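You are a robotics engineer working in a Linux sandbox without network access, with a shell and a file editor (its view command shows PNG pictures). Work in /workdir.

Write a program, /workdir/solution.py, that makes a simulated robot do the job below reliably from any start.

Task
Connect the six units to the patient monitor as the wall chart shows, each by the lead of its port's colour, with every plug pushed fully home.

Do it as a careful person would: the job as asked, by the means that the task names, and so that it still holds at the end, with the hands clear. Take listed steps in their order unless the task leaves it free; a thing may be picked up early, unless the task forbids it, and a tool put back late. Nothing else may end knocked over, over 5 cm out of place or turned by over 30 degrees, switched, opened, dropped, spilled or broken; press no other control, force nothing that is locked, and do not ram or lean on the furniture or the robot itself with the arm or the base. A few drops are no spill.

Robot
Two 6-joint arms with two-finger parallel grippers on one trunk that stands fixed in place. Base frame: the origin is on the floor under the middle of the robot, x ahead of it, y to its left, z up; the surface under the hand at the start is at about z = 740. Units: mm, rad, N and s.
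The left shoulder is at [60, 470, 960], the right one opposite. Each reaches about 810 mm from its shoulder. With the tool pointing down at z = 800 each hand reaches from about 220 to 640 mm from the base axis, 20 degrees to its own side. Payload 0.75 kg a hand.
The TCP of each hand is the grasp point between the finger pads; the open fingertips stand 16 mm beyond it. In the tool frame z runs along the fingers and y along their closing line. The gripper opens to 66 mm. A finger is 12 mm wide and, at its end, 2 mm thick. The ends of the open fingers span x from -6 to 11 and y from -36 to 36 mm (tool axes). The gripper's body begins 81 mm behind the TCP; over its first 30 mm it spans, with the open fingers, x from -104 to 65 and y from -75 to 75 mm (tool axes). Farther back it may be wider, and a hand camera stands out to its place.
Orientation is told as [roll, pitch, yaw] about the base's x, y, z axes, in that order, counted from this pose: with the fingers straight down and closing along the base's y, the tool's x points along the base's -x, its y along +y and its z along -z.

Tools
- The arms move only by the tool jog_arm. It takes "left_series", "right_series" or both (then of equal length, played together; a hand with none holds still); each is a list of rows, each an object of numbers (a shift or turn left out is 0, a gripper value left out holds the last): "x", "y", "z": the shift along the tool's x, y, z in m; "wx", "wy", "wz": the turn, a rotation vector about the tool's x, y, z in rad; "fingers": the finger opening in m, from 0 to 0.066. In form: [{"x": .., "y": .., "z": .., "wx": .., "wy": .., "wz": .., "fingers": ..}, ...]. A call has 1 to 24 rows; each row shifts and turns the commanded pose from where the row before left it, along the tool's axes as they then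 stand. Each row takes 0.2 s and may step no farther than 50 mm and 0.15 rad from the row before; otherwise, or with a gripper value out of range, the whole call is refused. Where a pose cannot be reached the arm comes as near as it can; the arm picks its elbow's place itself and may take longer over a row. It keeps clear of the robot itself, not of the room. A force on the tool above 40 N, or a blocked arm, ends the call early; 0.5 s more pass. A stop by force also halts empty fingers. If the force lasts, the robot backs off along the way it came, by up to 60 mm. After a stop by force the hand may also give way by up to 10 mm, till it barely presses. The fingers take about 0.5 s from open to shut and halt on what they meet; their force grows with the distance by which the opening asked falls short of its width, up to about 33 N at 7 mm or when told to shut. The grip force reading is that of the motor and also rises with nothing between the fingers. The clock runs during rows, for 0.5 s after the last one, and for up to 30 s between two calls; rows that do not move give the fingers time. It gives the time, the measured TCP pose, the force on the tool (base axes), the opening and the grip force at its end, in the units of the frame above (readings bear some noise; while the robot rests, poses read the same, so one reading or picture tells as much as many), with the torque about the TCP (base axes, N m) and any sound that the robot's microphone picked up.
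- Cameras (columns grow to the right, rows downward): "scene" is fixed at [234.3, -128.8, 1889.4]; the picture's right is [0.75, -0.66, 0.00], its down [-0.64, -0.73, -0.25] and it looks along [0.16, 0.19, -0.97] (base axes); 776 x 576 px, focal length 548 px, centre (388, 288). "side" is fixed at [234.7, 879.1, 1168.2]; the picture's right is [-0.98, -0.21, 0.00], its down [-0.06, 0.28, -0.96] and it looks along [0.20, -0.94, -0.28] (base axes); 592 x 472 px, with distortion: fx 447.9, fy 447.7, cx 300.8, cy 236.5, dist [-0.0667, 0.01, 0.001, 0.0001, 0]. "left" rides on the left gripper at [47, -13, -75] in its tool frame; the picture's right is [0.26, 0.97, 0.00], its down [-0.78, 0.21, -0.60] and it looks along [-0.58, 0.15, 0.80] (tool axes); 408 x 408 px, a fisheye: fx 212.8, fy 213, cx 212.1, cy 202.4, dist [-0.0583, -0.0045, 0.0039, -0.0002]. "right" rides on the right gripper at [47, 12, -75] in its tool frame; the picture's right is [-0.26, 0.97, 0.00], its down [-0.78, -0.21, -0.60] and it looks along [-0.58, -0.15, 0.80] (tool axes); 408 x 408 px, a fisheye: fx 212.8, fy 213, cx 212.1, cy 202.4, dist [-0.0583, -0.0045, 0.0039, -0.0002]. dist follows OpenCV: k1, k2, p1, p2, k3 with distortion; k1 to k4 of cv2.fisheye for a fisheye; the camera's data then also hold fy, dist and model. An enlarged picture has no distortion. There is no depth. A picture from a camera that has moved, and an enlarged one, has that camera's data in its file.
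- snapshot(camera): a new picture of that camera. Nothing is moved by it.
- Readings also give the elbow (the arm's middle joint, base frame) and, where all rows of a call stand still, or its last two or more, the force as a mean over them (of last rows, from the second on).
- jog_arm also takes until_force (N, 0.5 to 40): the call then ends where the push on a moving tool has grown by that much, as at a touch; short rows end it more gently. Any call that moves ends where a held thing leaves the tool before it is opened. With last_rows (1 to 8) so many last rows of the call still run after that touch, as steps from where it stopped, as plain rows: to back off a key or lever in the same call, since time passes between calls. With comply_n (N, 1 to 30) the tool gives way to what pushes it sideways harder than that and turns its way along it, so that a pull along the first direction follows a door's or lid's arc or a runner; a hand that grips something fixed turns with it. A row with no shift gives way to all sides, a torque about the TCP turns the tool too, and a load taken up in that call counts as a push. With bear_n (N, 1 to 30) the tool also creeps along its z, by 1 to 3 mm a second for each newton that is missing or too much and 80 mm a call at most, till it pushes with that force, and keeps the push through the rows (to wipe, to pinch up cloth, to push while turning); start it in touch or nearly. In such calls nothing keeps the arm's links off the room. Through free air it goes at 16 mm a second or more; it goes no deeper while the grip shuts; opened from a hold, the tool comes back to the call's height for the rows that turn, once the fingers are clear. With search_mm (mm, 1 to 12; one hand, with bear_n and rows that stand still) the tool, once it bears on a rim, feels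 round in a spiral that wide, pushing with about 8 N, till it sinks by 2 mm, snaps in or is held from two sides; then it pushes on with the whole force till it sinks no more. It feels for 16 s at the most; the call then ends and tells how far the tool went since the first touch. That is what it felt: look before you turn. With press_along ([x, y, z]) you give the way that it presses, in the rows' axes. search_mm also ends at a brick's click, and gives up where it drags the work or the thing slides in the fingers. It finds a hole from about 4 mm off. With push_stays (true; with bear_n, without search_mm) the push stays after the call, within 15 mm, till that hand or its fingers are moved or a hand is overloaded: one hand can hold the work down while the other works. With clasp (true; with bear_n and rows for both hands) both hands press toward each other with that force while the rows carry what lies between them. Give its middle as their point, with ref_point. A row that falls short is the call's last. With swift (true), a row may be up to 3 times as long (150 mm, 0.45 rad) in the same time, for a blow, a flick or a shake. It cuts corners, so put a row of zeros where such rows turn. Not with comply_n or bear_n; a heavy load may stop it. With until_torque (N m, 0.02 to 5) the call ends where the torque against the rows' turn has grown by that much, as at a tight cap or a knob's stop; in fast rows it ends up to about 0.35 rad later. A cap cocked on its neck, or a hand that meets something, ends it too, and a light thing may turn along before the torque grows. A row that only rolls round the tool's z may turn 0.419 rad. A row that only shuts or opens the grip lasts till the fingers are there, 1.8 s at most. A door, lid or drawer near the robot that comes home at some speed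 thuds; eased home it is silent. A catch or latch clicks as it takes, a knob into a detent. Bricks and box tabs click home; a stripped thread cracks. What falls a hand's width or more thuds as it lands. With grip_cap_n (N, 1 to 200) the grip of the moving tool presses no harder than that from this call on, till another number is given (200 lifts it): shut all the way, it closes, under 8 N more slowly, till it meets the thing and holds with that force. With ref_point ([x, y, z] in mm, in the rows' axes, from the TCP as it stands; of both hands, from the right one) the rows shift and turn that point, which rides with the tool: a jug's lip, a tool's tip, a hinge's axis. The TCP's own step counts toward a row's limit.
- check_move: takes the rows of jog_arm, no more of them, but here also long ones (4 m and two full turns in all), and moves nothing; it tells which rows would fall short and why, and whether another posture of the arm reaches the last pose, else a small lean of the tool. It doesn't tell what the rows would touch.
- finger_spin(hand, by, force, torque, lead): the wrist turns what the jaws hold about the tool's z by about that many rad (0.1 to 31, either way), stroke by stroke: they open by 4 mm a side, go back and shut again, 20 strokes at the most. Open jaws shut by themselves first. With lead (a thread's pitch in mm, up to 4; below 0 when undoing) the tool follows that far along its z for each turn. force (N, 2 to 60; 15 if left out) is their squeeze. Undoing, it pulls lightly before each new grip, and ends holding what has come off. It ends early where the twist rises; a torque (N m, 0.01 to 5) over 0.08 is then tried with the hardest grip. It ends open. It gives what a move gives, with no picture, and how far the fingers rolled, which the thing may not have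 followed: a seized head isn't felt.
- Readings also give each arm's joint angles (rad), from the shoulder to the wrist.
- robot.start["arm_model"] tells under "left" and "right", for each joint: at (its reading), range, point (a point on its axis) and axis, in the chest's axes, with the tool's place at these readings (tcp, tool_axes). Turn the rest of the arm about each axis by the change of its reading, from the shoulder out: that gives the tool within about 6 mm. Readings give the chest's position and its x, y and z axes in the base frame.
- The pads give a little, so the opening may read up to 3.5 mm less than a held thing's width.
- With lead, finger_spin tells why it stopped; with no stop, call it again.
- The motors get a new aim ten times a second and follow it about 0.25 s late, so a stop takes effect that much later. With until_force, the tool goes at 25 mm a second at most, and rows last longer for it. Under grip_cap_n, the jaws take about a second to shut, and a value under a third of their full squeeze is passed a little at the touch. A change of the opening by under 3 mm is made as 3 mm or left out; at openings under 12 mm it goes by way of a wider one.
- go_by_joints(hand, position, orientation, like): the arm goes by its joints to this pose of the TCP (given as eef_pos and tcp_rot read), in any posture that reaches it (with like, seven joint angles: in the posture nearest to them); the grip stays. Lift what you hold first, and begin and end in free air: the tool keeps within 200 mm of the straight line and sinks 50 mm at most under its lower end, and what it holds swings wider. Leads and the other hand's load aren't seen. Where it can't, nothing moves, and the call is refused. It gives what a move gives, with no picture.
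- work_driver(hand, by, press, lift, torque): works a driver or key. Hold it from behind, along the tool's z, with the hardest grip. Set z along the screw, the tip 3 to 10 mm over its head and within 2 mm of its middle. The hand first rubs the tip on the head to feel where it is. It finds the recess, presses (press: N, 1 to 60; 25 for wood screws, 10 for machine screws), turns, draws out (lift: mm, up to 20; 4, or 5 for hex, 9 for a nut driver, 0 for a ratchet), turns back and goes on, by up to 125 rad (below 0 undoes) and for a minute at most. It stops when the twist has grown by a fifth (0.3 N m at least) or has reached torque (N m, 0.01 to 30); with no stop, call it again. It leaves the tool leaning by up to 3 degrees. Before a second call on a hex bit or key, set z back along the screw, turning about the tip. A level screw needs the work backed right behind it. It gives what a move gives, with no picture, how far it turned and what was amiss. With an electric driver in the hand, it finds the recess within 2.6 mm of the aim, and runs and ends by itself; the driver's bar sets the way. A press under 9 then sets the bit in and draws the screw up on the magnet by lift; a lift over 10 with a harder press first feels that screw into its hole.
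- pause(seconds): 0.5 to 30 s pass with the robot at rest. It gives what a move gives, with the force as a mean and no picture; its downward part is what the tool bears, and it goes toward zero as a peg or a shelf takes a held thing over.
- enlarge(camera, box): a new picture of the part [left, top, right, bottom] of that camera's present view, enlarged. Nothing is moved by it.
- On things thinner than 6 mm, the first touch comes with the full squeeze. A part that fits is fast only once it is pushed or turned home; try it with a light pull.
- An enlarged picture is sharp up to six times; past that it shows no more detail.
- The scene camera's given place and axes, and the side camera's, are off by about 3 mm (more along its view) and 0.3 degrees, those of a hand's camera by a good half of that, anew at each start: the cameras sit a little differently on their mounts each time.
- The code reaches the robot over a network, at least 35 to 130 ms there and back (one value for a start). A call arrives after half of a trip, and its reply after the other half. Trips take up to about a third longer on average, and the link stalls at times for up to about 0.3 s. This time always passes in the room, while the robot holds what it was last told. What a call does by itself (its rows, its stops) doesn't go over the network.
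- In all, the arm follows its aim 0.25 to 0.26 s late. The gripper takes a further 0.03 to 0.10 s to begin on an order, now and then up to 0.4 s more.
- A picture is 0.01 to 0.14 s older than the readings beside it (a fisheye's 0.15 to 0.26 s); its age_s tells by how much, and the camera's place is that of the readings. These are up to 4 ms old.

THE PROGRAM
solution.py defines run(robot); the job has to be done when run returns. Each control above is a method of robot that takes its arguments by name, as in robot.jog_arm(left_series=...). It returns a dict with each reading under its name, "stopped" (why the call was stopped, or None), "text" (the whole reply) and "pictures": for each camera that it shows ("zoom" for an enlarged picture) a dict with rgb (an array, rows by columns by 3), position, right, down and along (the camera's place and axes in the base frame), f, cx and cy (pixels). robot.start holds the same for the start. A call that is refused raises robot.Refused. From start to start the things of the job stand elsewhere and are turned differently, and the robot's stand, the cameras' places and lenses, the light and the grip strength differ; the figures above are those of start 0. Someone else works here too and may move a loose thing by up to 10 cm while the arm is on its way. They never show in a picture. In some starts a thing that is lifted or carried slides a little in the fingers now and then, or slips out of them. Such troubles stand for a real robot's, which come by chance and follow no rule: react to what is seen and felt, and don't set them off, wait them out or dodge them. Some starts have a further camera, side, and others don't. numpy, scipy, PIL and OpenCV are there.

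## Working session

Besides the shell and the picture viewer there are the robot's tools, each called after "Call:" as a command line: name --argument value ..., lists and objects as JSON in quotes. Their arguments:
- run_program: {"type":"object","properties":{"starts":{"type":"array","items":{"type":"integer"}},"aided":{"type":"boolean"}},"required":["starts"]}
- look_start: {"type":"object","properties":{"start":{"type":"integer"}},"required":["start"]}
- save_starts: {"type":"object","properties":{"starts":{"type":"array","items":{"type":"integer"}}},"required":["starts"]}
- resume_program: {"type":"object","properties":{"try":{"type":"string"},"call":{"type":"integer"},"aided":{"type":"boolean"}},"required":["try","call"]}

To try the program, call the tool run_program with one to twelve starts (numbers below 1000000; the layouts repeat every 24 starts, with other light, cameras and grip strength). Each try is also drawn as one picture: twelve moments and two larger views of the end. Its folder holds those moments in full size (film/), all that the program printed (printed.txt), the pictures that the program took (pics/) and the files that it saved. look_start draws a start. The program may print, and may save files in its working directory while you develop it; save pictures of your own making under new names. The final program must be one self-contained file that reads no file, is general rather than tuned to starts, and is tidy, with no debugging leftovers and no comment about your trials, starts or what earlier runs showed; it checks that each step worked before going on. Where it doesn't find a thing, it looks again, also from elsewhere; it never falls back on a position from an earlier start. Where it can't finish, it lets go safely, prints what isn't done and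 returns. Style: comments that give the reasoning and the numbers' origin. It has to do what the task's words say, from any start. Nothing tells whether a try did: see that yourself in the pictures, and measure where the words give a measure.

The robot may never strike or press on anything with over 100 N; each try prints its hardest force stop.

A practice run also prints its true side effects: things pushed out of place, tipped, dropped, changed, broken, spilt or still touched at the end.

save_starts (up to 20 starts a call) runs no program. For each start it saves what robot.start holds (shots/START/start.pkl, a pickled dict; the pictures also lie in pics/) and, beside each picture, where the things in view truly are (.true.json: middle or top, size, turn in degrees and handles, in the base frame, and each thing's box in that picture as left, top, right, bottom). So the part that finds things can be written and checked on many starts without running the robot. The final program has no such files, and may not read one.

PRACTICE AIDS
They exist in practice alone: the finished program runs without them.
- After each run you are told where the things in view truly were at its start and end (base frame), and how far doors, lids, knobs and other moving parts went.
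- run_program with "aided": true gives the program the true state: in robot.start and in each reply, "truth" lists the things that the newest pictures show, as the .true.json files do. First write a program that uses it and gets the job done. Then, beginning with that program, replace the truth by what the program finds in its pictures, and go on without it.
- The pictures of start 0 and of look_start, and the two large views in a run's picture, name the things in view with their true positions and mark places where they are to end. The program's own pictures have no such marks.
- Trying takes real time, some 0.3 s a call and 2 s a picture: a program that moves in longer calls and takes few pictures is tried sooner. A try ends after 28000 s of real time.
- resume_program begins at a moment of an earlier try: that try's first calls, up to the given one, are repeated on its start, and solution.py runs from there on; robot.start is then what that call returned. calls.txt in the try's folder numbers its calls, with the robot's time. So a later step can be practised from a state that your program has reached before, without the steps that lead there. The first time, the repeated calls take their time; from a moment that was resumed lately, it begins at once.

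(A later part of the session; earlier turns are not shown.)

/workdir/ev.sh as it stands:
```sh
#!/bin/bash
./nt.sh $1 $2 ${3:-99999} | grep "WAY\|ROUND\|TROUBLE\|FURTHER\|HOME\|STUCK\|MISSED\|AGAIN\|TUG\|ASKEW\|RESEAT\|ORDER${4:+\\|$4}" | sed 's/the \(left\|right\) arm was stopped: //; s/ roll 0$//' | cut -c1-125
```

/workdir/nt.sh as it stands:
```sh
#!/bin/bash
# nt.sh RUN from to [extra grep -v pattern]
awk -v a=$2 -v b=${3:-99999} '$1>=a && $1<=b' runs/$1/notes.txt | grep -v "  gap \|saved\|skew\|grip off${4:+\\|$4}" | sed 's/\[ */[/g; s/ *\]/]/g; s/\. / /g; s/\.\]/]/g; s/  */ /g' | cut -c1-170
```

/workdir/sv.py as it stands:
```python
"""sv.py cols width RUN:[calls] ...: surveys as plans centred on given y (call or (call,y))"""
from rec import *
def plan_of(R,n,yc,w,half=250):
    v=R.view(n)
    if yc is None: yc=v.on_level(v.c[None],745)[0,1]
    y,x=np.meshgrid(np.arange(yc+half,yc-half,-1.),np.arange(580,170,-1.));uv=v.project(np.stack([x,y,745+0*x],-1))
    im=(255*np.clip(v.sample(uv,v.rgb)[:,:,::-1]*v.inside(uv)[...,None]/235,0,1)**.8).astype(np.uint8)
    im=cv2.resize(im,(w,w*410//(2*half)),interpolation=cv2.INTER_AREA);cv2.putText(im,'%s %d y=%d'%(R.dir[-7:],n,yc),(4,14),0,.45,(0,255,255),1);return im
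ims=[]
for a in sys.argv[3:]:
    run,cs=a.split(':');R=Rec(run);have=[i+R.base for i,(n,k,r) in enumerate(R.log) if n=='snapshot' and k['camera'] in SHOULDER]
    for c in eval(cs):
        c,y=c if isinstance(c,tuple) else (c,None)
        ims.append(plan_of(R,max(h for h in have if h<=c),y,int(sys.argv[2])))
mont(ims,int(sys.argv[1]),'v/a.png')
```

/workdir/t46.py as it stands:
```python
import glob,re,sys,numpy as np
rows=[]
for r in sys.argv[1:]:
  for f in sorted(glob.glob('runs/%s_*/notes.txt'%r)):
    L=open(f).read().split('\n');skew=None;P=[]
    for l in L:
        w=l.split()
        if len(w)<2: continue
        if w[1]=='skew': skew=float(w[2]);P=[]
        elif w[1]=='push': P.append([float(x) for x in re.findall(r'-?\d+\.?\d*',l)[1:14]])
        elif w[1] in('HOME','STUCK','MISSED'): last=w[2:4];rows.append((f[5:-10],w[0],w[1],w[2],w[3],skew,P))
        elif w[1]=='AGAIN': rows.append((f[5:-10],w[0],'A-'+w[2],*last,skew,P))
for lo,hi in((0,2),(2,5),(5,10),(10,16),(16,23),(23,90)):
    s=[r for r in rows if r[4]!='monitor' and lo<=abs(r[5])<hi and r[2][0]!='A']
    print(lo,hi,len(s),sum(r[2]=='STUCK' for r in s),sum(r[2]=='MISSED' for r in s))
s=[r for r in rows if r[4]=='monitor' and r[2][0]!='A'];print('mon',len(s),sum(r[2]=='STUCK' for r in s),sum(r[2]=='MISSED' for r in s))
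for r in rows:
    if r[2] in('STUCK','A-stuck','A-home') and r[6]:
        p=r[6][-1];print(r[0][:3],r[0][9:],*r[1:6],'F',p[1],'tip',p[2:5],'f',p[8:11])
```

Call:
run_program --starts '[97,102,106,107,108,110,111,112,115,116,117,118]'

```text
start 97: the program ran to its end; ended at 1028 s after 684 calls; force stops 0; side effects: none; picture: runs/042_start97/film.png
truly, at the start (base frame, mm): red lead middle [382.0, 381.0, 743.0]; red plug middle [395.0, 494.0, 747.0], turned 21.0 degrees; red plug middle [438.0, 510.0, 747.0], turned 21.0 degrees; blue lead middle [433.0, 214.0, 743.0]; blue plug middle [384.0, 332.0, 747.0], turned 12.0 degrees; blue plug middle [429.0, 342.0, 747.0], turned 12.0 degrees; yellow lead middle [314.0, 21.0, 743.0]; yellow plug middle [304.0, 120.0, 747.0], turned 0.0 degrees; yellow plug middle [350.0, 120.0, 747.0], turned 0.0 degrees; orange lead middle [366.0, 89.0, 746.0]; orange plug middle [342.0, -10.0, 747.0], turned 179.0 degrees; orange plug middle [388.0, -10.0, 747.0], turned 179.0 degrees; green lead middle [336.0, -294.0, 743.0]; green plug middle [298.0, -416.0, 747.0], turned 168.0 degrees; green plug middle [343.0, -425.0, 747.0], turned 168.0 degrees; black lead middle [373.0, -112.0, 743.0]
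truly, at the end (base frame, mm): red lead middle [407.0, 259.0, 760.0]; red plug middle [535.0, 414.0, 781.0], turned -97.0 degrees; red plug middle [493.0, 78.0, 780.0], turned -97.0 degrees; blue lead middle [428.0, 191.0, 774.0]; blue plug middle [518.0, 314.0, 781.0], turned -84.0 degrees; blue plug middle [488.0, 42.0, 780.0], turned -98.0 degrees; yellow lead middle [420.0, 164.0, 761.0]; yellow plug middle [519.0, 204.0, 780.0], turned -97.0 degrees; yellow plug middle [508.0, 112.0, 780.0], turned -97.0 degrees; orange lead middle [385.0, -99.0, 760.0]; orange plug middle [474.0, -158.0, 780.0], turned -97.0 degrees; orange plug middle [485.0, -67.0, 780.0], turned -97.0 degrees; green lead middle [362.0, -116.0, 761.0]; green plug middle [453.0, -249.0, 780.0], turned -99.0 degrees; green plug middle [486.0, 5.0, 780.0], turned -96.0 degrees; black lead middle [371.0, -175.0, 766.0]
338 the right arm cannot follow a line
home 12 set()
calls 684 real 2719 s, in calls 2636 s

start 102: the program ran to its end; ended at 1254 s after 855 calls; force stops 0; side effects: none; picture: runs/042_start102/film.png
truly, at the start (base frame, mm): red lead middle [316.0, 455.0, 743.0]; red plug middle [360.0, 591.0, 747.0], turned -27.0 degrees; red plug middle [401.0, 569.0, 747.0], turned -27.0 degrees; blue lead middle [407.0, 322.0, 744.0]; blue plug middle [356.0, 439.0, 747.0], turned 14.0 degrees; blue plug middle [401.0, 449.0, 747.0], turned 14.0 degrees; yellow lead middle [310.0, -17.0, 745.0]; yellow plug middle [233.0, 62.0, 747.0], turned 33.0 degrees; yellow plug middle [310.0, 89.0, 747.0], turned 15.0 degrees; orange lead middle [407.0, 240.0, 744.0]; orange plug middle [401.0, 136.0, 747.0], turned -172.0 degrees; orange plug middle [447.0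, 146.0, 747.0], turned -170.0 degrees; green lead middle [429.0, -294.0, 795.0]; green plug middle [357.0, -374.0, 747.0], turned 155.0 degrees; green plug middle [398.0, -394.0, 747.0], turned 155.0 degrees; black lead middle [306.0, -100.0, 743.0]
truly, at the end (base frame, mm): red lead middle [376.0, 309.0, 760.0]; red plug middle [498.0, 455.0, 780.0], turned -93.0 degrees; red plug middle [484.0, 153.0, 780.0], turned -93.0 degrees; blue lead middle [421.0, 207.0, 768.0]; blue plug middle [494.0, 366.0, 780.0], turned 88.0 degrees; blue plug middle [482.0, 117.0, 780.0], turned 87.0 degrees; yellow lead middle [400.0, 238.0, 778.0]; yellow plug middle [500.0, 279.0, 780.0], turned -93.0 degrees; yellow plug middle [496.0, 188.0, 780.0], turned -93.0 degrees; orange lead middle [417.0, 51.0, 767.0]; orange plug middle [469.0, -43.0, 780.0], turned -136.0 degrees; orange plug middle [487.0, 9.0, 780.0], turned -93.0 degrees; green lead middle [427.0, -45.0, 773.0]; green plug middle [469.0, -186.0, 780.0], turned -94.0 degrees; green plug middle [482.0, 80.0, 780.0], turned -91.0 degrees; black lead middle [423.0, -56.0, 771.0]
home 12 set()
calls 855 real 3431 s, in calls 3310 s

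start 106: the program ran to its end; ended at 1145 s after 793 calls; force stops 1, the hardest at 40 N; side effects: none; picture: runs/042_start106/film.png
truly, at the start (base frame, mm): red lead middle [370.0, 69.0, 744.0]; red plug middle [347.0, 187.0, 747.0], turned -17.0 degrees; red plug middle [392.0, 227.0, 747.0], turned -1.0 degrees; blue lead middle [408.0, 46.0, 744.0]; blue plug middle [430.0, 170.0, 747.0], turned -18.0 degrees; blue plug middle [472.0, 158.0, 747.0], turned -20.0 degrees; yellow lead middle [269.0, -229.0, 743.0]; yellow plug middle [287.0, -127.0, 747.0], turned -23.0 degrees; yellow plug middle [329.0, -145.0, 747.0], turned -22.0 degrees; orange lead middle [455.0, -120.0, 743.0]; orange plug middle [384.0, -195.0, 747.0], turned 150.0 degrees; orange plug middle [424.0, -218.0, 747.0], turned 150.0 degrees; green lead middle [326.0, -481.0, 745.0]; green plug middle [298.0, -596.0, 747.0], turned 178.0 degrees; green plug middle [344.0, -598.0, 747.0], turned 178.0 degrees; black lead middle [350.0, -284.0, 743.0]
truly, at the end (base frame, mm): red lead middle [440.0, 86.0, 759.0]; red plug middle [578.0, 240.0, 781.0], turned -101.0 degrees; red plug middle [513.0, -85.0, 780.0], turned -102.0 degrees; blue lead middle [480.0, -6.0, 777.0]; blue plug middle [558.0, 142.0, 780.0], turned -99.0 degrees; blue plug middle [505.0, -120.0, 779.0], turned -102.0 degrees; yellow lead middle [442.0, 4.0, 778.0]; yellow plug middle [550.0, 46.0, 780.0], turned -101.0 degrees; yellow plug middle [529.0, -52.0, 780.0], turned -102.0 degrees; orange lead middle [395.0, -247.0, 759.0]; orange plug middle [476.0, -319.0, 780.0], turned -101.0 degrees; orange plug middle [494.0, -229.0, 780.0], turned -101.0 degrees; green lead middle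 [371.0, -257.0, 757.0]; green plug middle [443.0, -416.0, 781.0], turned -117.0 degrees; green plug middle [500.0, -157.0, 780.0], turned -101.0 degrees; black lead middle [373.0, -351.0, 761.0]
home 12 set()
calls 793 real 2984 s, in calls 2899 s

start 107: the program ran to its end; ended at 1020 s after 719 calls; force stops 0; side effects: none; picture: runs/042_start107/film.png
truly, at the start (base frame, mm): red lead middle [216.0, 163.0, 743.0]; red plug middle [211.0, 305.0, 747.0], turned -7.0 degrees; red plug middle [256.0, 299.0, 747.0], turned -7.0 degrees; blue lead middle [337.0, 207.0, 743.0]; blue plug middle [339.0, 334.0, 747.0], turned -11.0 degrees; blue plug middle [384.0, 325.0, 747.0], turned -11.0 degrees; yellow lead middle [282.0, -100.0, 743.0]; yellow plug middle [280.0, 3.0, 747.0], turned -11.0 degrees; yellow plug middle [325.0, -6.0, 747.0], turned -11.0 degrees; orange lead middle [345.0, -43.0, 743.0]; orange plug middle [381.0, -140.0, 747.0], turned -146.0 degrees; orange plug middle [419.0, -114.0, 747.0], turned -146.0 degrees; green lead middle [413.0, -431.0, 743.0]; green plug middle [453.0, -536.0, 747.0], turned -173.0 degrees; green plug middle [499.0, -531.0, 747.0], turned -173.0 degrees; black lead middle [430.0, -269.0, 743.0]
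truly, at the end (base frame, mm): red lead middle [367.0, 160.0, 760.0]; red plug middle [448.0, 340.0, 780.0], turned -85.0 degrees; red plug middle [497.0, 9.0, 780.0], turned -82.0 degrees; blue lead middle [381.0, 90.0, 760.0]; blue plug middle [464.0, 238.0, 780.0], turned -82.0 degrees; blue plug middle [502.0, -27.0, 780.0], turned -83.0 degrees; yellow lead middle [400.0, 81.0, 762.0]; yellow plug middle [487.0, 148.0, 780.0], turned -81.0 degrees; yellow plug middle [502.0, 46.0, 780.0], turned -82.0 degrees; orange lead middle [438.0, -191.0, 761.0]; orange plug middle [539.0, -234.0, 780.0], turned -91.0 degrees; orange plug middle [528.0, -132.0, 780.0], turned -82.0 degrees; green lead middle [431.0, -221.0, 764.0]; green plug middle [549.0, -334.0, 781.0], turned -82.0 degrees; green plug middle [510.0, -62.0, 780.0], turned -82.0 degrees; black lead middle [429.0, -279.0, 758.0]
home 12 set()
calls 719 real 2641 s, in calls 2575 s

start 108: the program ran to its end; ended at 1149 s after 800 calls; force stops 1, the hardest at 40 N; side effects: none; picture: runs/042_start108/film.png
truly, at the start (base frame, mm): red lead middle [301.0, 169.0, 744.0]; red plug middle [221.0, 284.0, 747.0], turned 23.0 degrees; red plug middle [262.0, 308.0, 747.0], turned 20.0 degrees; blue lead middle [299.0, 164.0, 745.0]; blue plug middle [322.0, 290.0, 747.0], turned -26.0 degrees; blue plug middle [368.0, 272.0, 747.0], turned -19.0 degrees; yellow lead middle [300.0, -73.0, 743.0]; yellow plug middle [254.0, 19.0, 747.0], turned 14.0 degrees; yellow plug middle [299.0, 30.0, 747.0], turned 14.0 degrees; orange lead middle [396.0, 113.0, 743.0]; orange plug middle [399.0, 9.0, 747.0], turned -166.0 degrees; orange plug middle [443.0, 21.0, 747.0], turned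 -166.0 degrees; green lead middle [366.0, -235.0, 743.0]; green plug middle [342.0, -363.0, 747.0], turned 180.0 degrees; green plug middle [388.0, -363.0, 747.0], turned 180.0 degrees; black lead middle [465.0, -164.0, 743.0]
truly, at the end (base frame, mm): red lead middle [390.0, 215.0, 765.0]; red plug middle [443.0, 404.0, 780.0], turned -81.0 degrees; red plug middle [496.0, 66.0, 780.0], turned -81.0 degrees; blue lead middle [402.0, 146.0, 759.0]; blue plug middle [460.0, 292.0, 780.0], turned -81.0 degrees; blue plug middle [501.0, 31.0, 780.0], turned -82.0 degrees; yellow lead middle [414.0, 127.0, 762.0]; yellow plug middle [482.0, 191.0, 780.0], turned -69.0 degrees; yellow plug middle [501.0, 104.0, 780.0], turned -81.0 degrees; orange lead middle [439.0, -131.0, 761.0]; orange plug middle [541.0, -159.0, 780.0], turned -81.0 degrees; orange plug middle [528.0, -74.0, 780.0], turned -81.0 degrees; green lead middle [426.0, -155.0, 762.0]; green plug middle [549.0, -271.0, 781.0], turned -78.0 degrees; green plug middle [509.0, -5.0, 780.0], turned -80.0 degrees; black lead middle [432.0, -222.0, 759.0]
336 no loose yellow plug was found
361 no loose yellow plug was found
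home 12 set()
calls 800 real 2979 s, in calls 2891 s

start 110: the program ran to its end; ended at 1592 s after 1097 calls; force stops 7, the hardest at 54 N; side effects: pm heat is still touched; picture: runs/042_start110/film.png
truly, at the start (base frame, mm): red lead middle [248.0, 255.0, 743.0]; red plug middle [248.0, 398.0, 747.0], turned -9.0 degrees; red plug middle [294.0, 390.0, 747.0], turned -9.0 degrees; blue lead middle [449.0, 233.0, 743.0]; blue plug middle [384.0, 343.0, 747.0], turned 20.0 degrees; blue plug middle [427.0, 359.0, 747.0], turned 20.0 degrees; yellow lead middle [333.0, -136.0, 744.0]; yellow plug middle [318.0, -28.0, 747.0], turned -5.0 degrees; yellow plug middle [384.0, -47.0, 747.0], turned -12.0 degrees; orange lead middle [430.0, -3.0, 743.0]; orange plug middle [438.0, -106.0, 747.0], turned -162.0 degrees; orange plug middle [482.0, -92.0, 747.0], turned -162.0 degrees; green lead middle [351.0, -186.0, 745.0]; green plug middle [362.0, -308.0, 747.0], turned -153.0 degrees; green plug middle [403.0, -310.0, 747.0], turned -171.0 degrees; black lead middle [444.0, -237.0, 745.0]
truly, at the end (base frame, mm): red lead middle [404.0, 170.0, 755.0]; red plug middle [458.0, 382.0, 780.0], turned -61.0 degrees; red plug middle [526.0, 75.0, 779.0], turned -75.0 degrees; blue lead middle [450.0, 80.0, 751.0]; blue plug middle [514.0, 227.0, 747.0], turned -52.0 degrees; blue plug middle [534.0, 41.0, 780.0], turned -78.0 degrees; yellow lead middle [487.0, 91.0, 763.0]; yellow plug middle [530.0, 114.0, 780.0], turned -78.0 degrees; yellow plug middle [513.0, 175.0, 780.0], turned -67.0 degrees; orange lead middle [479.0, -121.0, 761.0]; orange plug middle [583.0, -147.0, 780.0], turned -79.0 degrees; orange plug middle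 [566.0, -62.0, 780.0], turned -78.0 degrees; green lead middle [524.0, -102.0, 771.0]; green plug middle [542.0, 7.0, 780.0], turned -81.0 degrees; green plug middle [598.0, -265.0, 780.0], turned -81.0 degrees; black lead middle [479.0, -212.0, 758.0]
325 no loose yellow plug was found
716 the green plug is not seen in the fingers
843 the left arm was stopped: stopped (left hand): the force on the tool passed its limit at 40 N (the readings are from after the stop); the commanded pose is now the measured one
847 the blue unit is not ready for its plug
872 the left arm was stopped: stopped (left hand): the force on the tool passed its limit at 52 N (the readings are from after the stop); the commanded pose is now the measured one
876 the blue unit is not ready for its plug
928 the left arm was stopped: stopped in row 3 (left hand): the force on the tool passed its limit at 40 N (the readings are from after the stop); the commanded pose is now the measured one
932 the blue unit is not ready for its plug
982 the left arm was stopped: stopped in row 9 (left hand): the force on the tool passed its limit at 54 N (the readings are from after the stop); the commanded pose is now the measured one
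983 the blue unit is not ready for its plug
1035 the left arm was stopped: stopped (left hand): the force on the tool passed its limit at 44 N (the readings are from after the stop); the commanded pose is now the measured one
1039 the blue unit is not ready for its plug
1066 the left arm was stopped: stopped in row 4 (left hand): the held thing left the tool; the commanded pose is now the measured one
1096 the left arm was stopped: stopped (left hand): the force on the tool passed its limit at 40 N (the readings are from after the stop); the commanded pose is now the measured one
home 11 set()
calls 1097 real 4216 s, in calls 4090 s

start 111: the program ran to its end; ended at 1053 s after 727 calls; force stops 1, the hardest at 40 N; side effects: none; picture: runs/042_start111/film.png
truly, at the start (base frame, mm): red lead middle [574.0, 432.0, 799.0]; red plug middle [519.0, 521.0, 747.0], turned 25.0 degrees; red plug middle [561.0, 540.0, 747.0], turned 25.0 degrees; blue lead middle [414.0, 326.0, 743.0]; blue plug middle [472.0, 440.0, 747.0], turned -37.0 degrees; blue plug middle [509.0, 412.0, 747.0], turned -37.0 degrees; yellow lead middle [345.0, 39.0, 743.0]; yellow plug middle [347.0, 142.0, 747.0], turned -14.0 degrees; yellow plug middle [392.0, 131.0, 747.0], turned -14.0 degrees; orange lead middle [424.0, 61.0, 743.0]; orange plug middle [389.0, -36.0, 747.0], turned 173.0 degrees; orange plug middle [435.0, -42.0, 747.0], turned 173.0 degrees; green lead middle [329.0, -103.0, 743.0]; green plug middle [297.0, -215.0, 747.0], turned 163.0 degrees; green plug middle [341.0, -229.0, 747.0], turned 163.0 degrees; black lead middle [398.0, -203.0, 743.0]
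truly, at the end (base frame, mm): red lead middle [465.0, 281.0, 770.0]; red plug middle [595.0, 438.0, 781.0], turned -99.0 degrees; red plug middle [543.0, 102.0, 780.0], turned -99.0 degrees; blue lead middle [458.0, 218.0, 761.0]; blue plug middle [577.0, 339.0, 781.0], turned -104.0 degrees; blue plug middle [538.0, 67.0, 780.0], turned -99.0 degrees; yellow lead middle [468.0, 192.0, 763.0]; yellow plug middle [571.0, 215.0, 780.0], turned -99.0 degrees; yellow plug middle [559.0, 136.0, 780.0], turned -99.0 degrees; orange lead middle [426.0, -68.0, 765.0]; orange plug middle [513.0, -134.0, 780.0], turned -108.0 degrees; orange plug middle [531.0, -42.0, 780.0], turned -99.0 degrees; green lead middle [410.0, -90.0, 758.0]; green plug middle [492.0, -242.0, 780.0], turned -100.0 degrees; green plug middle [534.0, 31.0, 780.0], turned -98.0 degrees; black lead middle [394.0, -128.0, 759.0]
home 12 set()
calls 727 real 2657 s, in calls 2571 s

start 112: the program ran to its end; ended at 937 s after 686 calls; force stops 0; side effects: none; picture: runs/042_start112/film.png
truly, at the start (base frame, mm): red lead middle [261.0, 370.0, 743.0]; red plug middle [286.0, 511.0, 747.0], turned -19.0 degrees; red plug middle [329.0, 496.0, 747.0], turned -19.0 degrees; blue lead middle [351.0, 234.0, 743.0]; blue plug middle [312.0, 331.0, 747.0], turned 39.0 degrees; blue plug middle [348.0, 360.0, 747.0], turned 39.0 degrees; yellow lead middle [320.0, -68.0, 743.0]; yellow plug middle [266.0, 20.0, 747.0], turned 19.0 degrees; yellow plug middle [309.0, 35.0, 747.0], turned 20.0 degrees; orange lead middle [402.0, 103.0, 743.0]; orange plug middle [396.0, 0.0, 747.0], turned -170.0 degrees; orange plug middle [442.0, 8.0, 747.0], turned -170.0 degrees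; green lead middle [245.0, -114.0, 743.0]; green plug middle [275.0, -241.0, 747.0], turned -156.0 degrees; green plug middle [317.0, -222.0, 747.0], turned -156.0 degrees; black lead middle [386.0, -231.0, 743.0]
truly, at the end (base frame, mm): red lead middle [342.0, 251.0, 761.0]; red plug middle [426.0, 433.0, 780.0], turned -82.0 degrees; red plug middle [471.0, 99.0, 780.0], turned -83.0 degrees; blue lead middle [365.0, 193.0, 762.0]; blue plug middle [440.0, 329.0, 780.0], turned -82.0 degrees; blue plug middle [476.0, 63.0, 780.0], turned -83.0 degrees; yellow lead middle [373.0, 167.0, 761.0]; yellow plug middle [461.0, 229.0, 780.0], turned -77.0 degrees; yellow plug middle [476.0, 136.0, 780.0], turned -82.0 degrees; orange lead middle [409.0, -96.0, 765.0]; orange plug middle [511.0, -123.0, 780.0], turned -82.0 degrees; orange plug middle [500.0, -43.0, 780.0], turned -82.0 degrees; green lead middle [393.0, -116.0, 761.0]; green plug middle [516.0, -230.0, 780.0], turned -83.0 degrees; green plug middle [482.0, 27.0, 780.0], turned -81.0 degrees; black lead middle [397.0, -168.0, 756.0]
home 12 set()
calls 686 real 2430 s, in calls 2361 s

start 115: the program ran to its end; ended at 1476 s after 1083 calls; force stops 3, the hardest at 40 N; side effects: none; picture: runs/042_start115/film.png
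truly, at the start (base frame, mm): red lead middle [396.0, 439.0, 743.0]; red plug middle [367.0, 579.0, 747.0], turned 2.0 degrees; red plug middle [413.0, 581.0, 747.0], turned 2.0 degrees; blue lead middle [409.0, 279.0, 744.0]; blue plug middle [391.0, 405.0, 747.0], turned -2.0 degrees; blue plug middle [437.0, 404.0, 747.0], turned -2.0 degrees; yellow lead middle [330.0, 43.0, 743.0]; yellow plug middle [304.0, 143.0, 747.0], turned 2.0 degrees; yellow plug middle [350.0, 144.0, 747.0], turned 2.0 degrees; orange lead middle [468.0, 239.0, 743.0]; orange plug middle [427.0, 144.0, 747.0], turned 170.0 degrees; orange plug middle [473.0, 136.0, 747.0], turned 170.0 degrees; green lead middle [294.0, -182.0, 743.0]; green plug middle [313.0, -311.0, 747.0], turned -161.0 degrees; green plug middle [357.0, -296.0, 747.0], turned -161.0 degrees; black lead middle [414.0, -52.0, 743.0]
truly, at the end (base frame, mm): red lead middle [409.0, 318.0, 759.0]; red plug middle [502.0, 506.0, 780.0], turned -90.0 degrees; red plug middle [520.0, 152.0, 780.0], turned -88.0 degrees; blue lead middle [419.0, 259.0, 760.0]; blue plug middle [507.0, 413.0, 780.0], turned -86.0 degrees; blue plug middle [521.0, 116.0, 780.0], turned -88.0 degrees; yellow lead middle [429.0, 248.0, 765.0]; yellow plug middle [519.0, 318.0, 780.0], turned -80.0 degrees; yellow plug middle [528.0, 188.0, 780.0], turned -87.0 degrees; orange lead middle [438.0, -27.0, 761.0]; orange plug middle [534.0, -64.0, 780.0], turned -88.0 degrees; orange plug middle [537.0, 8.0, 780.0], turned -87.0 degrees; green lead middle [418.0, -44.0, 761.0]; green plug middle [535.0, -153.0, 781.0], turned -85.0 degrees; green plug middle [525.0, 79.0, 780.0], turned -85.0 degrees; black lead middle [420.0, -99.0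, 758.0]
30 the monitor was not found
515 the black plug is not seen in the fingers
home 12 set()
calls 1083 real 3519 s, in calls 3420 s

start 116: the program ran to its end; ended at 998 s after 692 calls; force stops 2, the hardest at 40 N; side effects: none; picture: runs/042_start116/film.png
truly, at the start (base frame, mm): red lead middle [438.0, 262.0, 743.0]; red plug middle [485.0, 393.0, 747.0], turned -22.0 degrees; red plug middle [528.0, 376.0, 747.0], turned -22.0 degrees; blue lead middle [443.0, 147.0, 743.0]; blue plug middle [485.0, 267.0, 747.0], turned -30.0 degrees; blue plug middle [525.0, 244.0, 747.0], turned -30.0 degrees; yellow lead middle [293.0, -103.0, 743.0]; yellow plug middle [284.0, 0.0, 747.0], turned -8.0 degrees; yellow plug middle [330.0, -7.0, 747.0], turned -8.0 degrees; orange lead middle [450.0, -28.0, 743.0]; orange plug middle [370.0, -93.0, 747.0], turned 143.0 degrees; orange plug middle [407.0, -121.0, 747.0], turned 143.0 degrees; green lead middle [285.0, -420.0, 743.0]; green plug middle [292.0, -535.0, 747.0], turned 172.0 degrees; green plug middle [338.0, -541.0, 747.0], turned 172.0 degrees; black lead middle [391.0, -277.0, 743.0]
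truly, at the end (base frame, mm): red lead middle [452.0, 160.0, 760.0]; red plug middle [597.0, 288.0, 780.0], turned -103.0 degrees; red plug middle [524.0, -22.0, 780.0], turned -104.0 degrees; blue lead middle [443.0, 92.0, 758.0]; blue plug middle [574.0, 190.0, 780.0], turned -103.0 degrees; blue plug middle [515.0, -57.0, 780.0], turned -104.0 degrees; yellow lead middle [458.0, 82.0, 770.0]; yellow plug middle [562.0, 95.0, 780.0], turned -103.0 degrees; yellow plug middle [542.0, 10.0, 780.0], turned -103.0 degrees; orange lead middle [398.0, -181.0, 760.0]; orange plug middle [474.0, -263.0, 780.0], turned -111.0 degrees; orange plug middle [501.0, -165.0, 780.0], turned -103.0 degrees; green lead middle [378.0, -212.0, 760.0]; green plug middle [444.0, -365.0, 780.0], turned -105.0 degrees; green plug middle [509.0, -93.0, 780.0], turned -103.0 degrees; black lead middle [384.0, -270.0, 764.0]
home 12 set()
calls 692 real 2664 s, in calls 2582 s

start 117: the program ran to its end; ended at 1361 s after 1038 calls; force stops 1, the hardest at 40 N; side effects: none; picture: runs/042_start117/film.png
truly, at the start (base frame, mm): red lead middle [315.0, 138.0, 743.0]; red plug middle [247.0, 263.0, 747.0], turned 5.0 degrees; red plug middle [292.0, 267.0, 747.0], turned 5.0 degrees; blue lead middle [398.0, 162.0, 743.0]; blue plug middle [374.0, 288.0, 747.0], turned 1.0 degrees; blue plug middle [420.0, 288.0, 747.0], turned 1.0 degrees; yellow lead middle [319.0, -65.0, 743.0]; yellow plug middle [302.0, 37.0, 747.0], turned -3.0 degrees; yellow plug middle [348.0, 34.0, 747.0], turned -3.0 degrees; orange lead middle [412.0, 33.0, 745.0]; orange plug middle [416.0, -70.0, 747.0], turned -165.0 degrees; orange plug middle [460.0, -58.0, 747.0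], turned -165.0 degrees; green lead middle [327.0, -304.0, 743.0]; green plug middle [361.0, -429.0, 747.0], turned -154.0 degrees; green plug middle [403.0, -409.0, 747.0], turned -154.0 degrees; black lead middle [464.0, -168.0, 743.0]
truly, at the end (base frame, mm): red lead middle [392.0, 187.0, 760.0]; red plug middle [467.0, 381.0, 780.0], turned -70.0 degrees; red plug middle [523.0, 58.0, 780.0], turned -82.0 degrees; blue lead middle [406.0, 137.0, 760.0]; blue plug middle [486.0, 286.0, 780.0], turned -80.0 degrees; blue plug middle [529.0, 23.0, 780.0], turned -82.0 degrees; yellow lead middle [425.0, 90.0, 762.0]; yellow plug middle [503.0, 160.0, 780.0], turned -64.0 degrees; yellow plug middle [528.0, 95.0, 780.0], turned -81.0 degrees; orange lead middle [466.0, -127.0, 764.0]; orange plug middle [569.0, -158.0, 780.0], turned -81.0 degrees; orange plug middle [557.0, -83.0, 780.0], turned -81.0 degrees; green lead middle [452.0, -160.0, 761.0]; green plug middle [578.0, -271.0, 780.0], turned -81.0 degrees; green plug middle [537.0, -13.0, 780.0], turned -80.0 degrees; black lead middle [463.0, -227.0, 755.0]
Not done: the yellow lead is not home in the yellow unit.
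home 12 {('yellow', 'yellow')}
calls 1038 real 3180 s, in calls 3108 s

start 118: the program ran to its end; ended at 985 s after 719 calls; force stops 3, the hardest at 40 N; side effects: none; picture: runs/042_start118/film.png
truly, at the start (base frame, mm): red lead middle [357.0, 277.0, 744.0]; red plug middle [253.0, 376.0, 747.0], turned 37.0 degrees; red plug middle [290.0, 401.0, 747.0], turned 33.0 degrees; blue lead middle [368.0, 415.0, 743.0]; blue plug middle [319.0, 533.0, 747.0], turned 12.0 degrees; blue plug middle [364.0, 543.0, 747.0], turned 12.0 degrees; yellow lead middle [326.0, 105.0, 743.0]; yellow plug middle [317.0, 208.0, 747.0], turned -8.0 degrees; yellow plug middle [363.0, 201.0, 747.0], turned -8.0 degrees; orange lead middle [399.0, 263.0, 743.0]; orange plug middle [430.0, 166.0, 747.0], turned -149.0 degrees; orange plug middle [471.0, 188.0, 747.0], turned -148.0 degrees; green lead middle [375.0, -13.0, 743.0]; green plug middle [357.0, -142.0, 747.0], turned -178.0 degrees; green plug middle [403.0, -140.0, 747.0], turned -178.0 degrees; black lead middle [437.0, -123.0, 743.0]
truly, at the end (base frame, mm): red lead middle [396.0, 143.0, 746.0]; red plug middle [344.0, 267.0, 747.0], turned 11.0 degrees; red plug middle [371.0, 289.0, 747.0], turned 19.0 degrees; blue lead middle [368.0, 415.0, 743.0]; blue plug middle [319.0, 533.0, 747.0], turned 12.0 degrees; blue plug middle [364.0, 543.0, 747.0], turned 12.0 degrees; yellow lead middle [407.0, 301.0, 765.0]; yellow plug middle [493.0, 366.0, 780.0], turned -77.0 degrees; yellow plug middle [513.0, 281.0, 780.0], turned -77.0 degrees; orange lead middle [472.0, 30.0, 765.0]; orange plug middle [578.0, -2.0, 780.0], turned -77.0 degrees; orange plug middle [553.0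, 105.0, 780.0], turned -77.0 degrees; green lead middle [453.0, 21.0, 760.0]; green plug middle [587.0, -94.0, 780.0], turned -84.0 degrees; green plug middle [529.0, 173.0, 780.0], turned -76.0 degrees; black lead middle [534.0, -195.0, 743.0]
365 the left arm was stopped: out of reach
482 the cameras find no place to look from
483 the black unit is not ready for its plug
498 the cameras find no place to look from
499 the black unit is not ready for its plug
542 the cameras find no place to look from
543 the black unit is not ready for its plug
585 the cameras find no place to look from
586 the black unit is not ready for its plug
631 the cameras find no place to look from
632 the black unit is not ready for its plug
675 the cameras find no place to look from
676 the black unit is not ready for its plug
718 the cameras find no place to look from
home 6 set()
calls 719 real 2388 s, in calls 2316 s
```

```bash
cd /workdir; ./nt.sh 042_start118 30 200 "push\|  fit\|^[0-9]* *\[" | cut -c1-130 | grep -v "left \[\|right \[" | head -50; ./ev.sh 042_start118 200 500
```

```text
54 green 96 [-13.94 -283.77 0.3 0 0.01 -12.71]
54 black 70 [99.7 -249.99 0.28 0.04 -0 0.26]
54 orange 79 [-20 -179.06 0.54 0.02 0.01 -10.53]
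57 yellow 96 [20.34 183.78 0.15 0 0.01 -4.91]
57 blue 36 [39.32 283.24 0.14 -0.01 -0 -3.17]
59 red 96 [55.78 380.49 0.39 -0.05 0.04 -5.21]
59 blue 96 [46.59 277.29 0.41 -0.04 0.03 -7.23]
97 backed monitor [20.4 -0.4 -1.9]
101 port monitor 85 0.31 [3.88 -0.85 0.66 -0 0.03 -0.12]
101 port monitor 86 0.31 [3.95 -0.92 0.61 -0.02 0.05 -0.14]
101 port monitor 269 1.00 [2.78 11.79 1.53 -0.06 -0.07 -0.18]
111 backed monitor [7.2 -8.2 4]
115 port monitor 309 1.00 [1.61 -3.94 0.23 -0.07 -0.14 0.07]
123 backed monitor [-0.5 -2 -1.8]
125 slack orange 17
135 backed orange [16.31 -0.18 -12.86] slack 2
137 slack yellow 16
148 backed yellow [16.74 -4.65 -3.92] slack -0
150 slack red 1
150 slack blue -1
150 slack green -0
150 slack black -111
150 harm {'yel>ora': 1.5, 'red>yel': 0.9, 'red>blu': 1.7, 'red>ora': 0.8, 'blu>ora': 1.3, 'gre>ora': 0.2, 'bla>gre': 4.0, 'ora>yel
150 ORDER ('orange', 'yellow', 'green', 'black', 'blue', 'red')
152 port orange 96 1.00 [2.32 -3 1.2 -0.03 0.05 0.95]
158 standoff 97 0.98 [0.6 2.5 1.7 0.3 0.2 0.3] [424 173 749 0 -0 -59]
158 beside 0.1
160 near 89 0.97 [0.2 0.7 1.1 -0.4 0.8 0.1] [424.7 173.6 749.9 -0.1 0.9 -58.4]
162 shut 16.6 of 18.0 1
166 in hand 109 0.98 [-0.7 1.3 0.3 -0.2 0.4 0.1] 16.6
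167 port orange 83 1.00 [-0.76 -0.47 0.43 -0.01 -0.02 0.2]
182 STUCK orange orange [20.1 -3 0.1] roll -15
187 port orange 73 1.00 [0.43 -2.78 0.43 -0.01 0 1.65]
187 CHECK orange orange 101 0.88 [-12.3 0.2 0.1 -14.4 -0.1 -0.3] 1.00
194 shut 16.6 of 18.0 5.0
201 AGAIN stuck
221 AGAIN home
232 WAY orange monitor [491 170 748 3 0 47] left [45 0 0 1] 
261 HOME orange monitor [31 -0.5 0.2]
272 WAY yellow monitor [358 191 747 -2 -1 84] left [45 0 0 1] 
303 HOME yellow monitor [31.1 0.5 0.4]
311 WAY yellow yellow [300 339 743 -2 -0 108] left [45 0 0 1] 
341 HOME yellow yellow [31.8 0.3 -0.6]
355 WAY green monitor [401 -138 747 1 3 -86] left [45 0 0 1] 
365 TROUBLE out of reach
392 WAY green monitor [383 53 748 -0 0 -13] left [45 0 0 1] 
416 HOME green monitor [13.6 0.8 0.5]
429 WAY green green [349 -103 749 1 1 -81] right [45 0 0 1] 
457 STUCK green green [15.5 -1.7 0.2]
473 AGAIN stuck
482 TROUBLE the cameras find no place to look from
483 TROUBLE the black unit is not ready for its plug
498 TROUBLE the cameras find no place to look from
499 TROUBLE the black unit is not ready for its plug
```

```bash
cd /workdir && python3 t46.py 042; ./ev.sh 042_start110 100 1100 "backed"
```

```text
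0 2 39 3 1
2 5 13 4 0
5 10 12 2 0
10 16 4 1 0
16 23 2 0 0
23 90 0 0 0
mon 70 3 1
042 102 196 STUCK orange orange 7.1 F 12.0 tip [23.7, -1.5, -0.1] f [-19.0, 14.0, 15.0]
042 102 216 A-stuck orange orange 6.8 F 29.0 tip [24.4, 5.9, 7.7] f [-26.0, -5.0, -1.0]
042 102 234 A-stuck orange orange 3.0 F 29.0 tip [23.4, 5.9, 2.0] f [-29.0, -14.0, -2.0]
042 102 254 A-home orange orange 0.7 F 26.0 tip [32.5, 0.7, 1.9] f [-32.0, -19.0, -1.0]
042 102 580 STUCK green monitor 0.0 F 20.0 tip [9.5, 0.5, 0.2] f [-34.0, 15.0, 6.0]
042 102 596 A-home green monitor 0.0 F 17.0 tip [13.6, 0.1, 0.0] f [-26.0, 10.0, 4.0]
042 102 667 STUCK green green -0.1 F 26.0 tip [13.2, -0.2, -1.6] f [-35.0, -11.0, 2.0]
042 102 683 A-home green green -0.6 F 17.0 tip [15.0, -0.1, -0.2] f [-22.0, -6.0, 3.0]
042 106 300 STUCK yellow yellow 1.2 F 26.0 tip [27.4, -1.2, 0.8] f [-36.0, 10.0, -1.0]
042 106 317 A-home yellow yellow 1.4 F 23.0 tip [32.6, -1.3, -0.3] f [-25.0, 4.0, 2.0]
042 106 371 STUCK yellow monitor 0.0 F 29.0 tip [28.0, -0.5, -0.7] f [-25.0, 6.0, 2.0]
042 106 386 A-home yellow monitor 0.0 F 12.0 tip [29.1, -0.1, -1.3] f [-18.0, 2.0, 8.0]
042 107 568 STUCK black black -2.1 F 29.0 tip [8.9, -3.2, -0.0] f [-38.0, -4.0, 3.0]
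042 107 586 A-home black black -2.8 F 23.0 tip [11.3, 0.6, -0.5] f [-35.0, -6.0, 3.0]
042 107 659 STUCK green green 0.1 F 29.0 tip [11.9, -0.8, -0.3] f [-39.0, -1.0, 1.0]
042 107 675 A-home green green 0.1 F 17.0 tip [14.7, -0.3, 0.1] f [-23.0, -1.0, 4.0]
042 108 743 STUCK green green 3.5 F 26.0 tip [14.9, -2.8, -0.8] f [-34.0, 6.0, 2.0]
042 108 758 A-home green green 4.0 F 17.0 tip [15.0, -0.0, -0.2] f [-32.0, 5.0, 7.0]
042 110 813 A-stuck green monitor -0.0 F 3.0 tip [23.8, 0.6, 0.4] f [-19.0, 1.0, 9.0]
042 115 245 STUCK orange orange -3.8 F 20.0 tip [22.3, -4.8, -1.5] f [-16.0, 2.0, 4.0]
042 115 266 A-stuck orange orange -2.5 F 26.0 tip [23.4, -3.0, 7.1] f [-24.0, -8.0, -9.0]
042 115 285 A-home orange orange -2.3 F 26.0 tip [32.2, -2.5, -0.1] f [-30.0, -17.0, 0.0]
042 115 325 STUCK orange monitor -0.0 F 20.0 tip [20.6, 0.5, 0.2] f [-24.0, -11.0, 7.0]
042 115 348 A-stuck orange monitor -0.0 F 29.0 tip [28.5, -3.5, 0.8] f [-29.0, 17.0, -4.0]
042 115 367 A-home orange monitor 0.0 F 20.0 tip [31.0, -0.5, 0.2] f [-26.0, -12.0, 9.0]
042 115 1047 A-stuck red red 2.4 F 26.0 tip [11.3, -1.2, -0.8] f [-37.0, 7.0, 10.0]
042 117 335 STUCK yellow yellow 11.4 F 20.0 tip [26.0, -0.4, -0.5] f [-25.0, 16.0, 1.0]
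042 117 351 A-stuck yellow yellow 11.7 F 20.0 tip [20.9, -0.5, -0.2] f [-23.0, 13.0, 3.0]
042 117 367 A-stuck yellow yellow 11.7 F 20.0 tip [19.6, -0.7, -0.1] f [-22.0, 5.0, 4.0]
042 117 382 A-stuck yellow yellow 12.2 F 20.0 tip [21.1, -0.9, -0.4] f [-24.0, 12.0, 6.0]
042 117 397 A-stuck yellow yellow 12.7 F 20.0 tip [20.3, -0.8, -0.4] f [-22.0, 12.0, 4.0]
042 117 412 A-stuck yellow yellow 13.6 F 20.0 tip [19.7, -1.0, -0.2] f [-23.0, 17.0, 5.0]
042 117 757 A-stuck green green 13.4 F 20.0 tip [19.6, -0.6, -0.4] f [-20.0, 6.0, 4.0]
042 117 772 A-stuck green green 13.6 F 20.0 tip [19.9, -1.1, -0.2] f [-22.0, 12.0, 4.0]
042 117 787 A-stuck green green 14.8 F 20.0 tip [20.5, -1.1, -0.1] f [-23.0, 15.0, 4.0]
042 117 802 A-stuck green green 15.2 F 20.0 tip [20.4, -0.5, -0.3] f [-21.0, 12.0, 5.0]
042 117 818 A-stuck green green 15.1 F 20.0 tip [19.9, -1.2, -0.4] f [-22.0, 13.0, 3.0]
042 117 845 A-stuck green green 14.4 F 20.0 tip [19.9, -0.5, -0.3] f [-21.0, 11.0, 4.0]
042 117 860 A-stuck green green 15.1 F 20.0 tip [19.7, -1.2, 0.1] f [-24.0, 20.0, 4.0]
042 117 875 A-stuck green green 15.8 F 20.0 tip [20.3, -1.3, -0.2] f [-23.0, 17.0, 5.0]
042 117 889 A-stuck green green 16.3 F 17.0 tip [19.9, -0.8, -0.4] f [-20.0, 16.0, 4.0]
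042 117 904 A-stuck green green 16.9 F 17.0 tip [20.5, 0.1, -0.5] f [-16.0, 4.0, 4.0]
042 117 961 A-stuck green green 15.7 F 20.0 tip [19.5, -0.8, -0.3] f [-19.0, 8.0, 4.0]
042 117 976 A-stuck green green 15.8 F 20.0 tip [20.0, -1.1, -0.1] f [-23.0, 20.0, 5.0]
042 117 991 A-stuck green green 16.5 F 17.0 tip [19.8, -0.9, -0.3] f [-19.0, 10.0, 0.0]
042 117 1005 A-stuck green green 17.4 F 17.0 tip [20.4, -0.7, -0.2] f [-21.0, 16.0, 4.0]
042 117 1019 A-stuck green green 17.2 F 17.0 tip [20.2, -0.6, -0.3] f [-18.0, 6.0, 4.0]
042 118 182 STUCK orange orange -3.6 F 17.0 tip [20.1, -3.0, 0.1] f [-17.0, 7.0, 2.0]
042 118 201 A-stuck orange orange -2.7 F 26.0 tip [26.2, -1.9, -0.1] f [-35.0, -17.0, -0.0]
042 118 221 A-home orange orange -1.7 F 26.0 tip [31.0, -2.4, -0.7] f [-32.0, -14.0, -0.0]
042 118 457 STUCK green green -7.0 F 26.0 tip [14.2, -0.9, 0.2] f [-28.0, -11.0, 3.0]
042 118 473 A-stuck green green -7.2 F 23.0 tip [14.4, -0.3, 0.1] f [-34.0, -15.0, 5.0]
103 backed monitor [13.3 -5.5 -5.9]
117 backed monitor [0.6 -6.5 4]
127 backed yellow [12.15 -5.29 -1.9] slack -0
142 backed orange [24.32 8.67 -6.26] slack 3
154 backed green [23.89 4.17 -8.26] slack 3
156 ORDER ('orange', 'yellow', 'blue', 'red', 'black', 'green')
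161 ROUND orange monitor [473 -82 745 -2 -2 -73] right [0 0 0 6] [473 -82 -33] pivot
177 RESEAT
205 HOME orange monitor [31 0.3 -0.2]
213 WAY orange orange [446 -135 745 0 1 -69] right [25 0 0 1] 
245 HOME orange orange [32.6 -0.3 -0.7]
260 ROUND yellow yellow [388 -58 744 -3 -3 67] left [-25 0 0 6] [422 72 67] pivot
303 HOME yellow yellow [30.9 1.2 -0.8]
325 TROUBLE no loose yellow plug was found
340 ROUND yellow monitor [264 36 737 -1 2 -162] left [20 0 0 6] [323 110 -2] pivot
357 RESEAT
385 HOME yellow monitor [29.5 1.4 -0]
393 ROUND blue monitor [419 362 747 2 -1 111] left [0 0 -20 6] [409 268 91] pivot
425 MISSED blue monitor [2.3 0.8 -0]
445 HOME blue monitor [10.5 0.2 -0.3]
453 WAY blue blue [387 309 746 2 -1 98] left [45 0 0 1] 
479 HOME blue blue [18.2 -1.4 -0.3]
494 WAY red monitor [286 392 746 -0 1 80] left [45 0 0 1] 
519 HOME red monitor [10.4 1.1 -0.2]
527 ROUND red red [242 397 746 0 -1 101] left [0 0 12 6] [271 404 101] pivot
563 HOME red red [18.8 -0.4 -0.4]
573 WAY black monitor [505 -278 751 -1 5 -60] right [45 0 0 1] 
599 HOME black monitor [11.9 -0.5 -0.3]
607 WAY black black [454 -213 748 -3 1 -66] right [25 0 0 1] 
632 HOME black black [12.3 -0.2 -0.4]
644 WAY green green [434 -159 743 1 5 -96] right [25 0 0 1] 
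676 HOME green green [15.8 -3 0.1]
698 ROUND green monitor [423 113 746 1 2 123] right [30 0 -28 6] [377 41 123] pivot
716 TROUBLE the green plug is not seen in the fingers
744 ROUND green monitor [372 30 749 9 4 151] right [0 0 -12 6] [349 -5 -9] pivot
747 WAY green monitor [373 31 749 -23 1 151] right [45 0 0 1] 
772 HOME green monitor [13.9 -0.2 0]
813 AGAIN stuck
843 TROUBLE stopped (left hand): the force on the tool passed its limit at 40 N (the readings are from after the stop); the c
847 TROUBLE the blue unit is not ready for its plug
872 TROUBLE stopped (left hand): the force on the tool passed its limit at 52 N (the readings are from after the stop); the c
876 TROUBLE the blue unit is not ready for its plug
894 TUG blue [352 63 746 0 0 90] [403 26 746 0 0 90] right [20 0 0 2] [459 -44 746 0 0 90]
928 TROUBLE stopped in row 3 (left hand): the force on the tool passed its limit at 40 N (the readings are from after the sto
932 TROUBLE the blue unit is not ready for its plug
949 TUG blue [352 19 746 0 0 -80] [410 59 746 0 0 -120] right [20 1 0 2] [466 -11 746 0 0 -120]
982 TROUBLE stopped in row 9 (left hand): the force on the tool passed its limit at 54 N (the readings are from after the sto
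983 TROUBLE the blue unit is not ready for its plug
1000 TUG blue [364 -13 746 0 0 90] [418 -8 746 0 0 140] right [20 1 0 2] [470 -59 746 0 0 140]
1035 TROUBLE stopped (left hand): the force on the tool passed its limit at 44 N (the readings are from after the stop); the 
1039 TROUBLE the blue unit is not ready for its plug
1056 TUG blue [374 -32 746 0 0 60] [424 -22 746 0 0 -60] left [-25 1 0 2] [487 -29 746 0 0 -60]
1066 TROUBLE stopped in row 4 (left hand): the held thing left the tool; the commanded pose is now the measured one
1096 TROUBLE stopped (left hand): the force on the tool passed its limit at 40 N (the readings are from after the stop); the 
```

```bash
cd /workdir && export OMP_NUM_THREADS=1; ./nt.sh 042_start110 772 880 "  fit" | cut -c1-120 | head -70; python3 sv.py 3 500 "042_start110:[(393,150),(494,200),(573,-150),(644,-50),(698,50),(744,50),(885,100),(940,100),(1097,200)]"
```

```text
772 push 2 17 [13.9 -0.2 0 -0.8 0.1 0.3] [-33 -12 5] 1.00 17.0
772 HOME green monitor [13.9 -0.2 0] roll 0
777 port monitor 208 1.00 [-0.27 0.48 -0.36 -0 -0.11 0.01]
779 port black 62 1.00 [-0.29 -0.17 0.06 0.02 -0.01 0.24]
779 CHECK black black 123 0.80 [-0 0.2 -0 -0.3 0.1 -0.9] 0.99
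781 port green 64 1.00 [-0.03 0.08 -0.16 0.01 -0 0.21]
781 CHECK green green 95 0.83 [-0.2 1 -0 1.7 0 -0.9] 1.00
783 port orange 74 1.00 [0.66 -0.4 0.05 0.01 -0 -0.22]
783 CHECK orange orange 97 0.84 [-0.2 0.4 -0 0.1 -0 0.1] 1.00
785 port monitor 129 1.00 [-0.05 -0.42 0.01 -0.04 -0.06 -0.04]
785 CHECK orange monitor 96 0.85 [-0.4 0.2 -0 -0.9 -0.1 0.2] 1.00
787 port monitor 171 1.00 [0.37 -0.18 -0.02 -0.03 -0.08 -0.03]
787 CHECK black monitor 86 0.75 [-0.1 -0 -0 0.7 -0 0.3] 0.75
789 port monitor 196 1.00 [-0.24 0.08 -0.27 -0.02 -0.1 0.04]
789 CHECK green monitor 98 0.85 [-0.4 0.2 -0 -0.5 0.2 -0.2] 0.93
791 port monitor 204 1.00 [-0.3 0.18 -0.04 -0.03 -0.1 0.07]
791 CHECK blue monitor 101 0.87 [-0.1 -0 -0 1.4 0.1 0.3] 1.00
793 port monitor 173 1.00 [0.08 0.13 -0.09 0.01 -0.1 0]
793 CHECK red monitor 126 0.80 [-0.9 -1.3 -0 -1.6 -0.1 2.5] 1.00
796 port monitor 115 1.00 [0.79 0.63 0.28 0 -0.08 0.1]
796 CHECK yellow monitor 149 0.97 [-1.6 -0.3 -0 -0.9 -0.1 0.5] 1.00
798 port monitor 119 1.00 [-0.34 0.21 -0.35 0.04 -0.07 0]
798 CHECK yellow monitor 150 0.97 [-1.5 -0.4 -0 -0.9 -0.1 0.4] 1.00
804 shut 16.7 of 18.0 5.0
805 push 4 2 [28.2 0.2 -0.1 0.3 0.1 -0.1] [-7 9 7] 1.00 16.7
806 push 1.5 7 [28.3 0.5 -0.2 0.3 0.2 -0.1] [-9 6 4] 1.00 16.7
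807 push 1.5 12 [28.4 0.8 -0.2 0.3 0.2 -0.1] [-15 3 3] 1.00 16.7
808 push 1.5 17 [28.6 1 -0.2 0.3 0.2 0] [-20 11 4] 0.91 16.7
809 push 1.5 20 [29.8 1 -0.1 0.4 0.1 0.4] [-20 12 4] 0.77 16.7
810 push 1.5 23 [30.3 1 -0.1 0.3 0.1 0.3] [-24 14 6] 0.67 16.7
811 push 0.5 26 [30.4 0.8 0.2 0.3 0.1 0.2] [-26 18 5] 0.59 16.7
812 push 0.5 29 [30.5 0.8 0.2 0.5 0 0.1] [-30 21 4] 0.53 16.7
813 push 0.5 32 [30.9 0.5 0.4 0.3 -0.1 0] [-32 19 5] 0.48 17.0
813 AGAIN stuck
818 port monitor 128 1.00 [-0.11 -0.81 0.34 -0.01 -0.04 0.08]
818 CHECK yellow monitor 98 0.84 [0.1 -0.4 -0 -0.1 -0.1 0.3] 1.00
820 port yellow 67 1.00 [0.14 -0.34 -0.16 -0 -0.01 -0.11]
820 CHECK yellow yellow 104 0.92 [-0.1 -0.1 -0 0.5 -0.1 0.2] 1.00
822 port blue 11 0.24 [2.43 4.63 0.17 0 0 -1.85]
822 port blue 11 0.24 [2.51 4.09 0.11 0 0 -2.43]
824 port blue 22 0.35 [1.23 1.77 0.01 0 0.01 -1.54]
824 port blue 21 0.35 [1.21 -1.87 -0.01 0.01 -0 4.81]
824 port blue 15 0.26 [0.04 3.27 -0.15 0 -0 33.11]
824 port blue 13 0.22 [1.35 0.17 -0.02 0 -0 17.57]
824 port blue 40 0.52 [-10.64 -137.2 0.12 -0 -0 -32.62]
824 port blue 40 0.53 [-10.49 -137.22 0.06 -0 -0 -32.49]
824 port blue 13 0.24 [6.19 9.22 0 -0 -0 61.25]
824 port blue 20 0.40 [3.99 12.26 -0.48 -0.01 0 83.04]
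824 port blue 22 0.23 [-17.09 -130.72 -0.16 -0 -0.01 -65.24]
824 port blue 25 0.26 [-17.32 -130.02 -0.18 -0 -0.01 -68.35]
826 port blue 58 0.78 [-2.44 -0.06 0.14 0.02 -0 -1.27]
826 CHECK blue blue 29 0.25 [-7.4 -1 -0 1 0 -0.1] 0.00
828 port blue 23 0.35 [2.34 1.4 0.15 0 0.01 -1.74]
828 port blue 18 0.28 [2.31 0.87 0.15 0 0.01 -1.63]
830 port blue 26 0.42 [1.72 0.8 0.15 0.01 0.01 -1.33]
830 port blue 28 0.45 [1.78 0.8 0.15 0.01 0 -1.8]
830 port blue 16 0.28 [1.87 2.32 -0.2 0.01 -0 31.75]
830 port blue 22 0.35 [1.65 1.96 -0.18 0.01 0 5.06]
830 port blue 9 0.21 [4.85 5.44 -0.01 -0 0 -32.76]
830 port blue 27 0.44 [2.74 1.38 -0.32 0 0 -5.03]
830 port blue 13 0.27 [5.98 6.71 -0.05 0 -0 58.5]
830 port blue 12 0.24 [7.25 8.98 0.13 -0 -0 67.4]
830 port blue 5 0.15 [-7.5 -131.48 0.41 -0 -0 -61.37]
830 port blue 15 0.79 [-8.06 -133.18 0.45 -0 -0 -33.98]
832 port blue 59 0.80 [0.84 -0.66 0.05 0.02 -0 -0.63]
832 CHECK blue blue 27 0.23 [-8.2 -0.7 -0 0.5 0 -0] 0.00
834 port red 62 1.00 [-0.01 -0.2 -0.04 0.01 -0 -0.18]
834 CHECK red red 148 0.96 [-0.3 -0.5 -0 -0.3 0.1 0.8] 1.00
836 port blue 25 0.26 [-0.84 1.89 1.49 0.01 0.07 0.4]
836 port blue 19 0.20 [-0.46 2.87 1.44 0.02 0.08 2.87]
```

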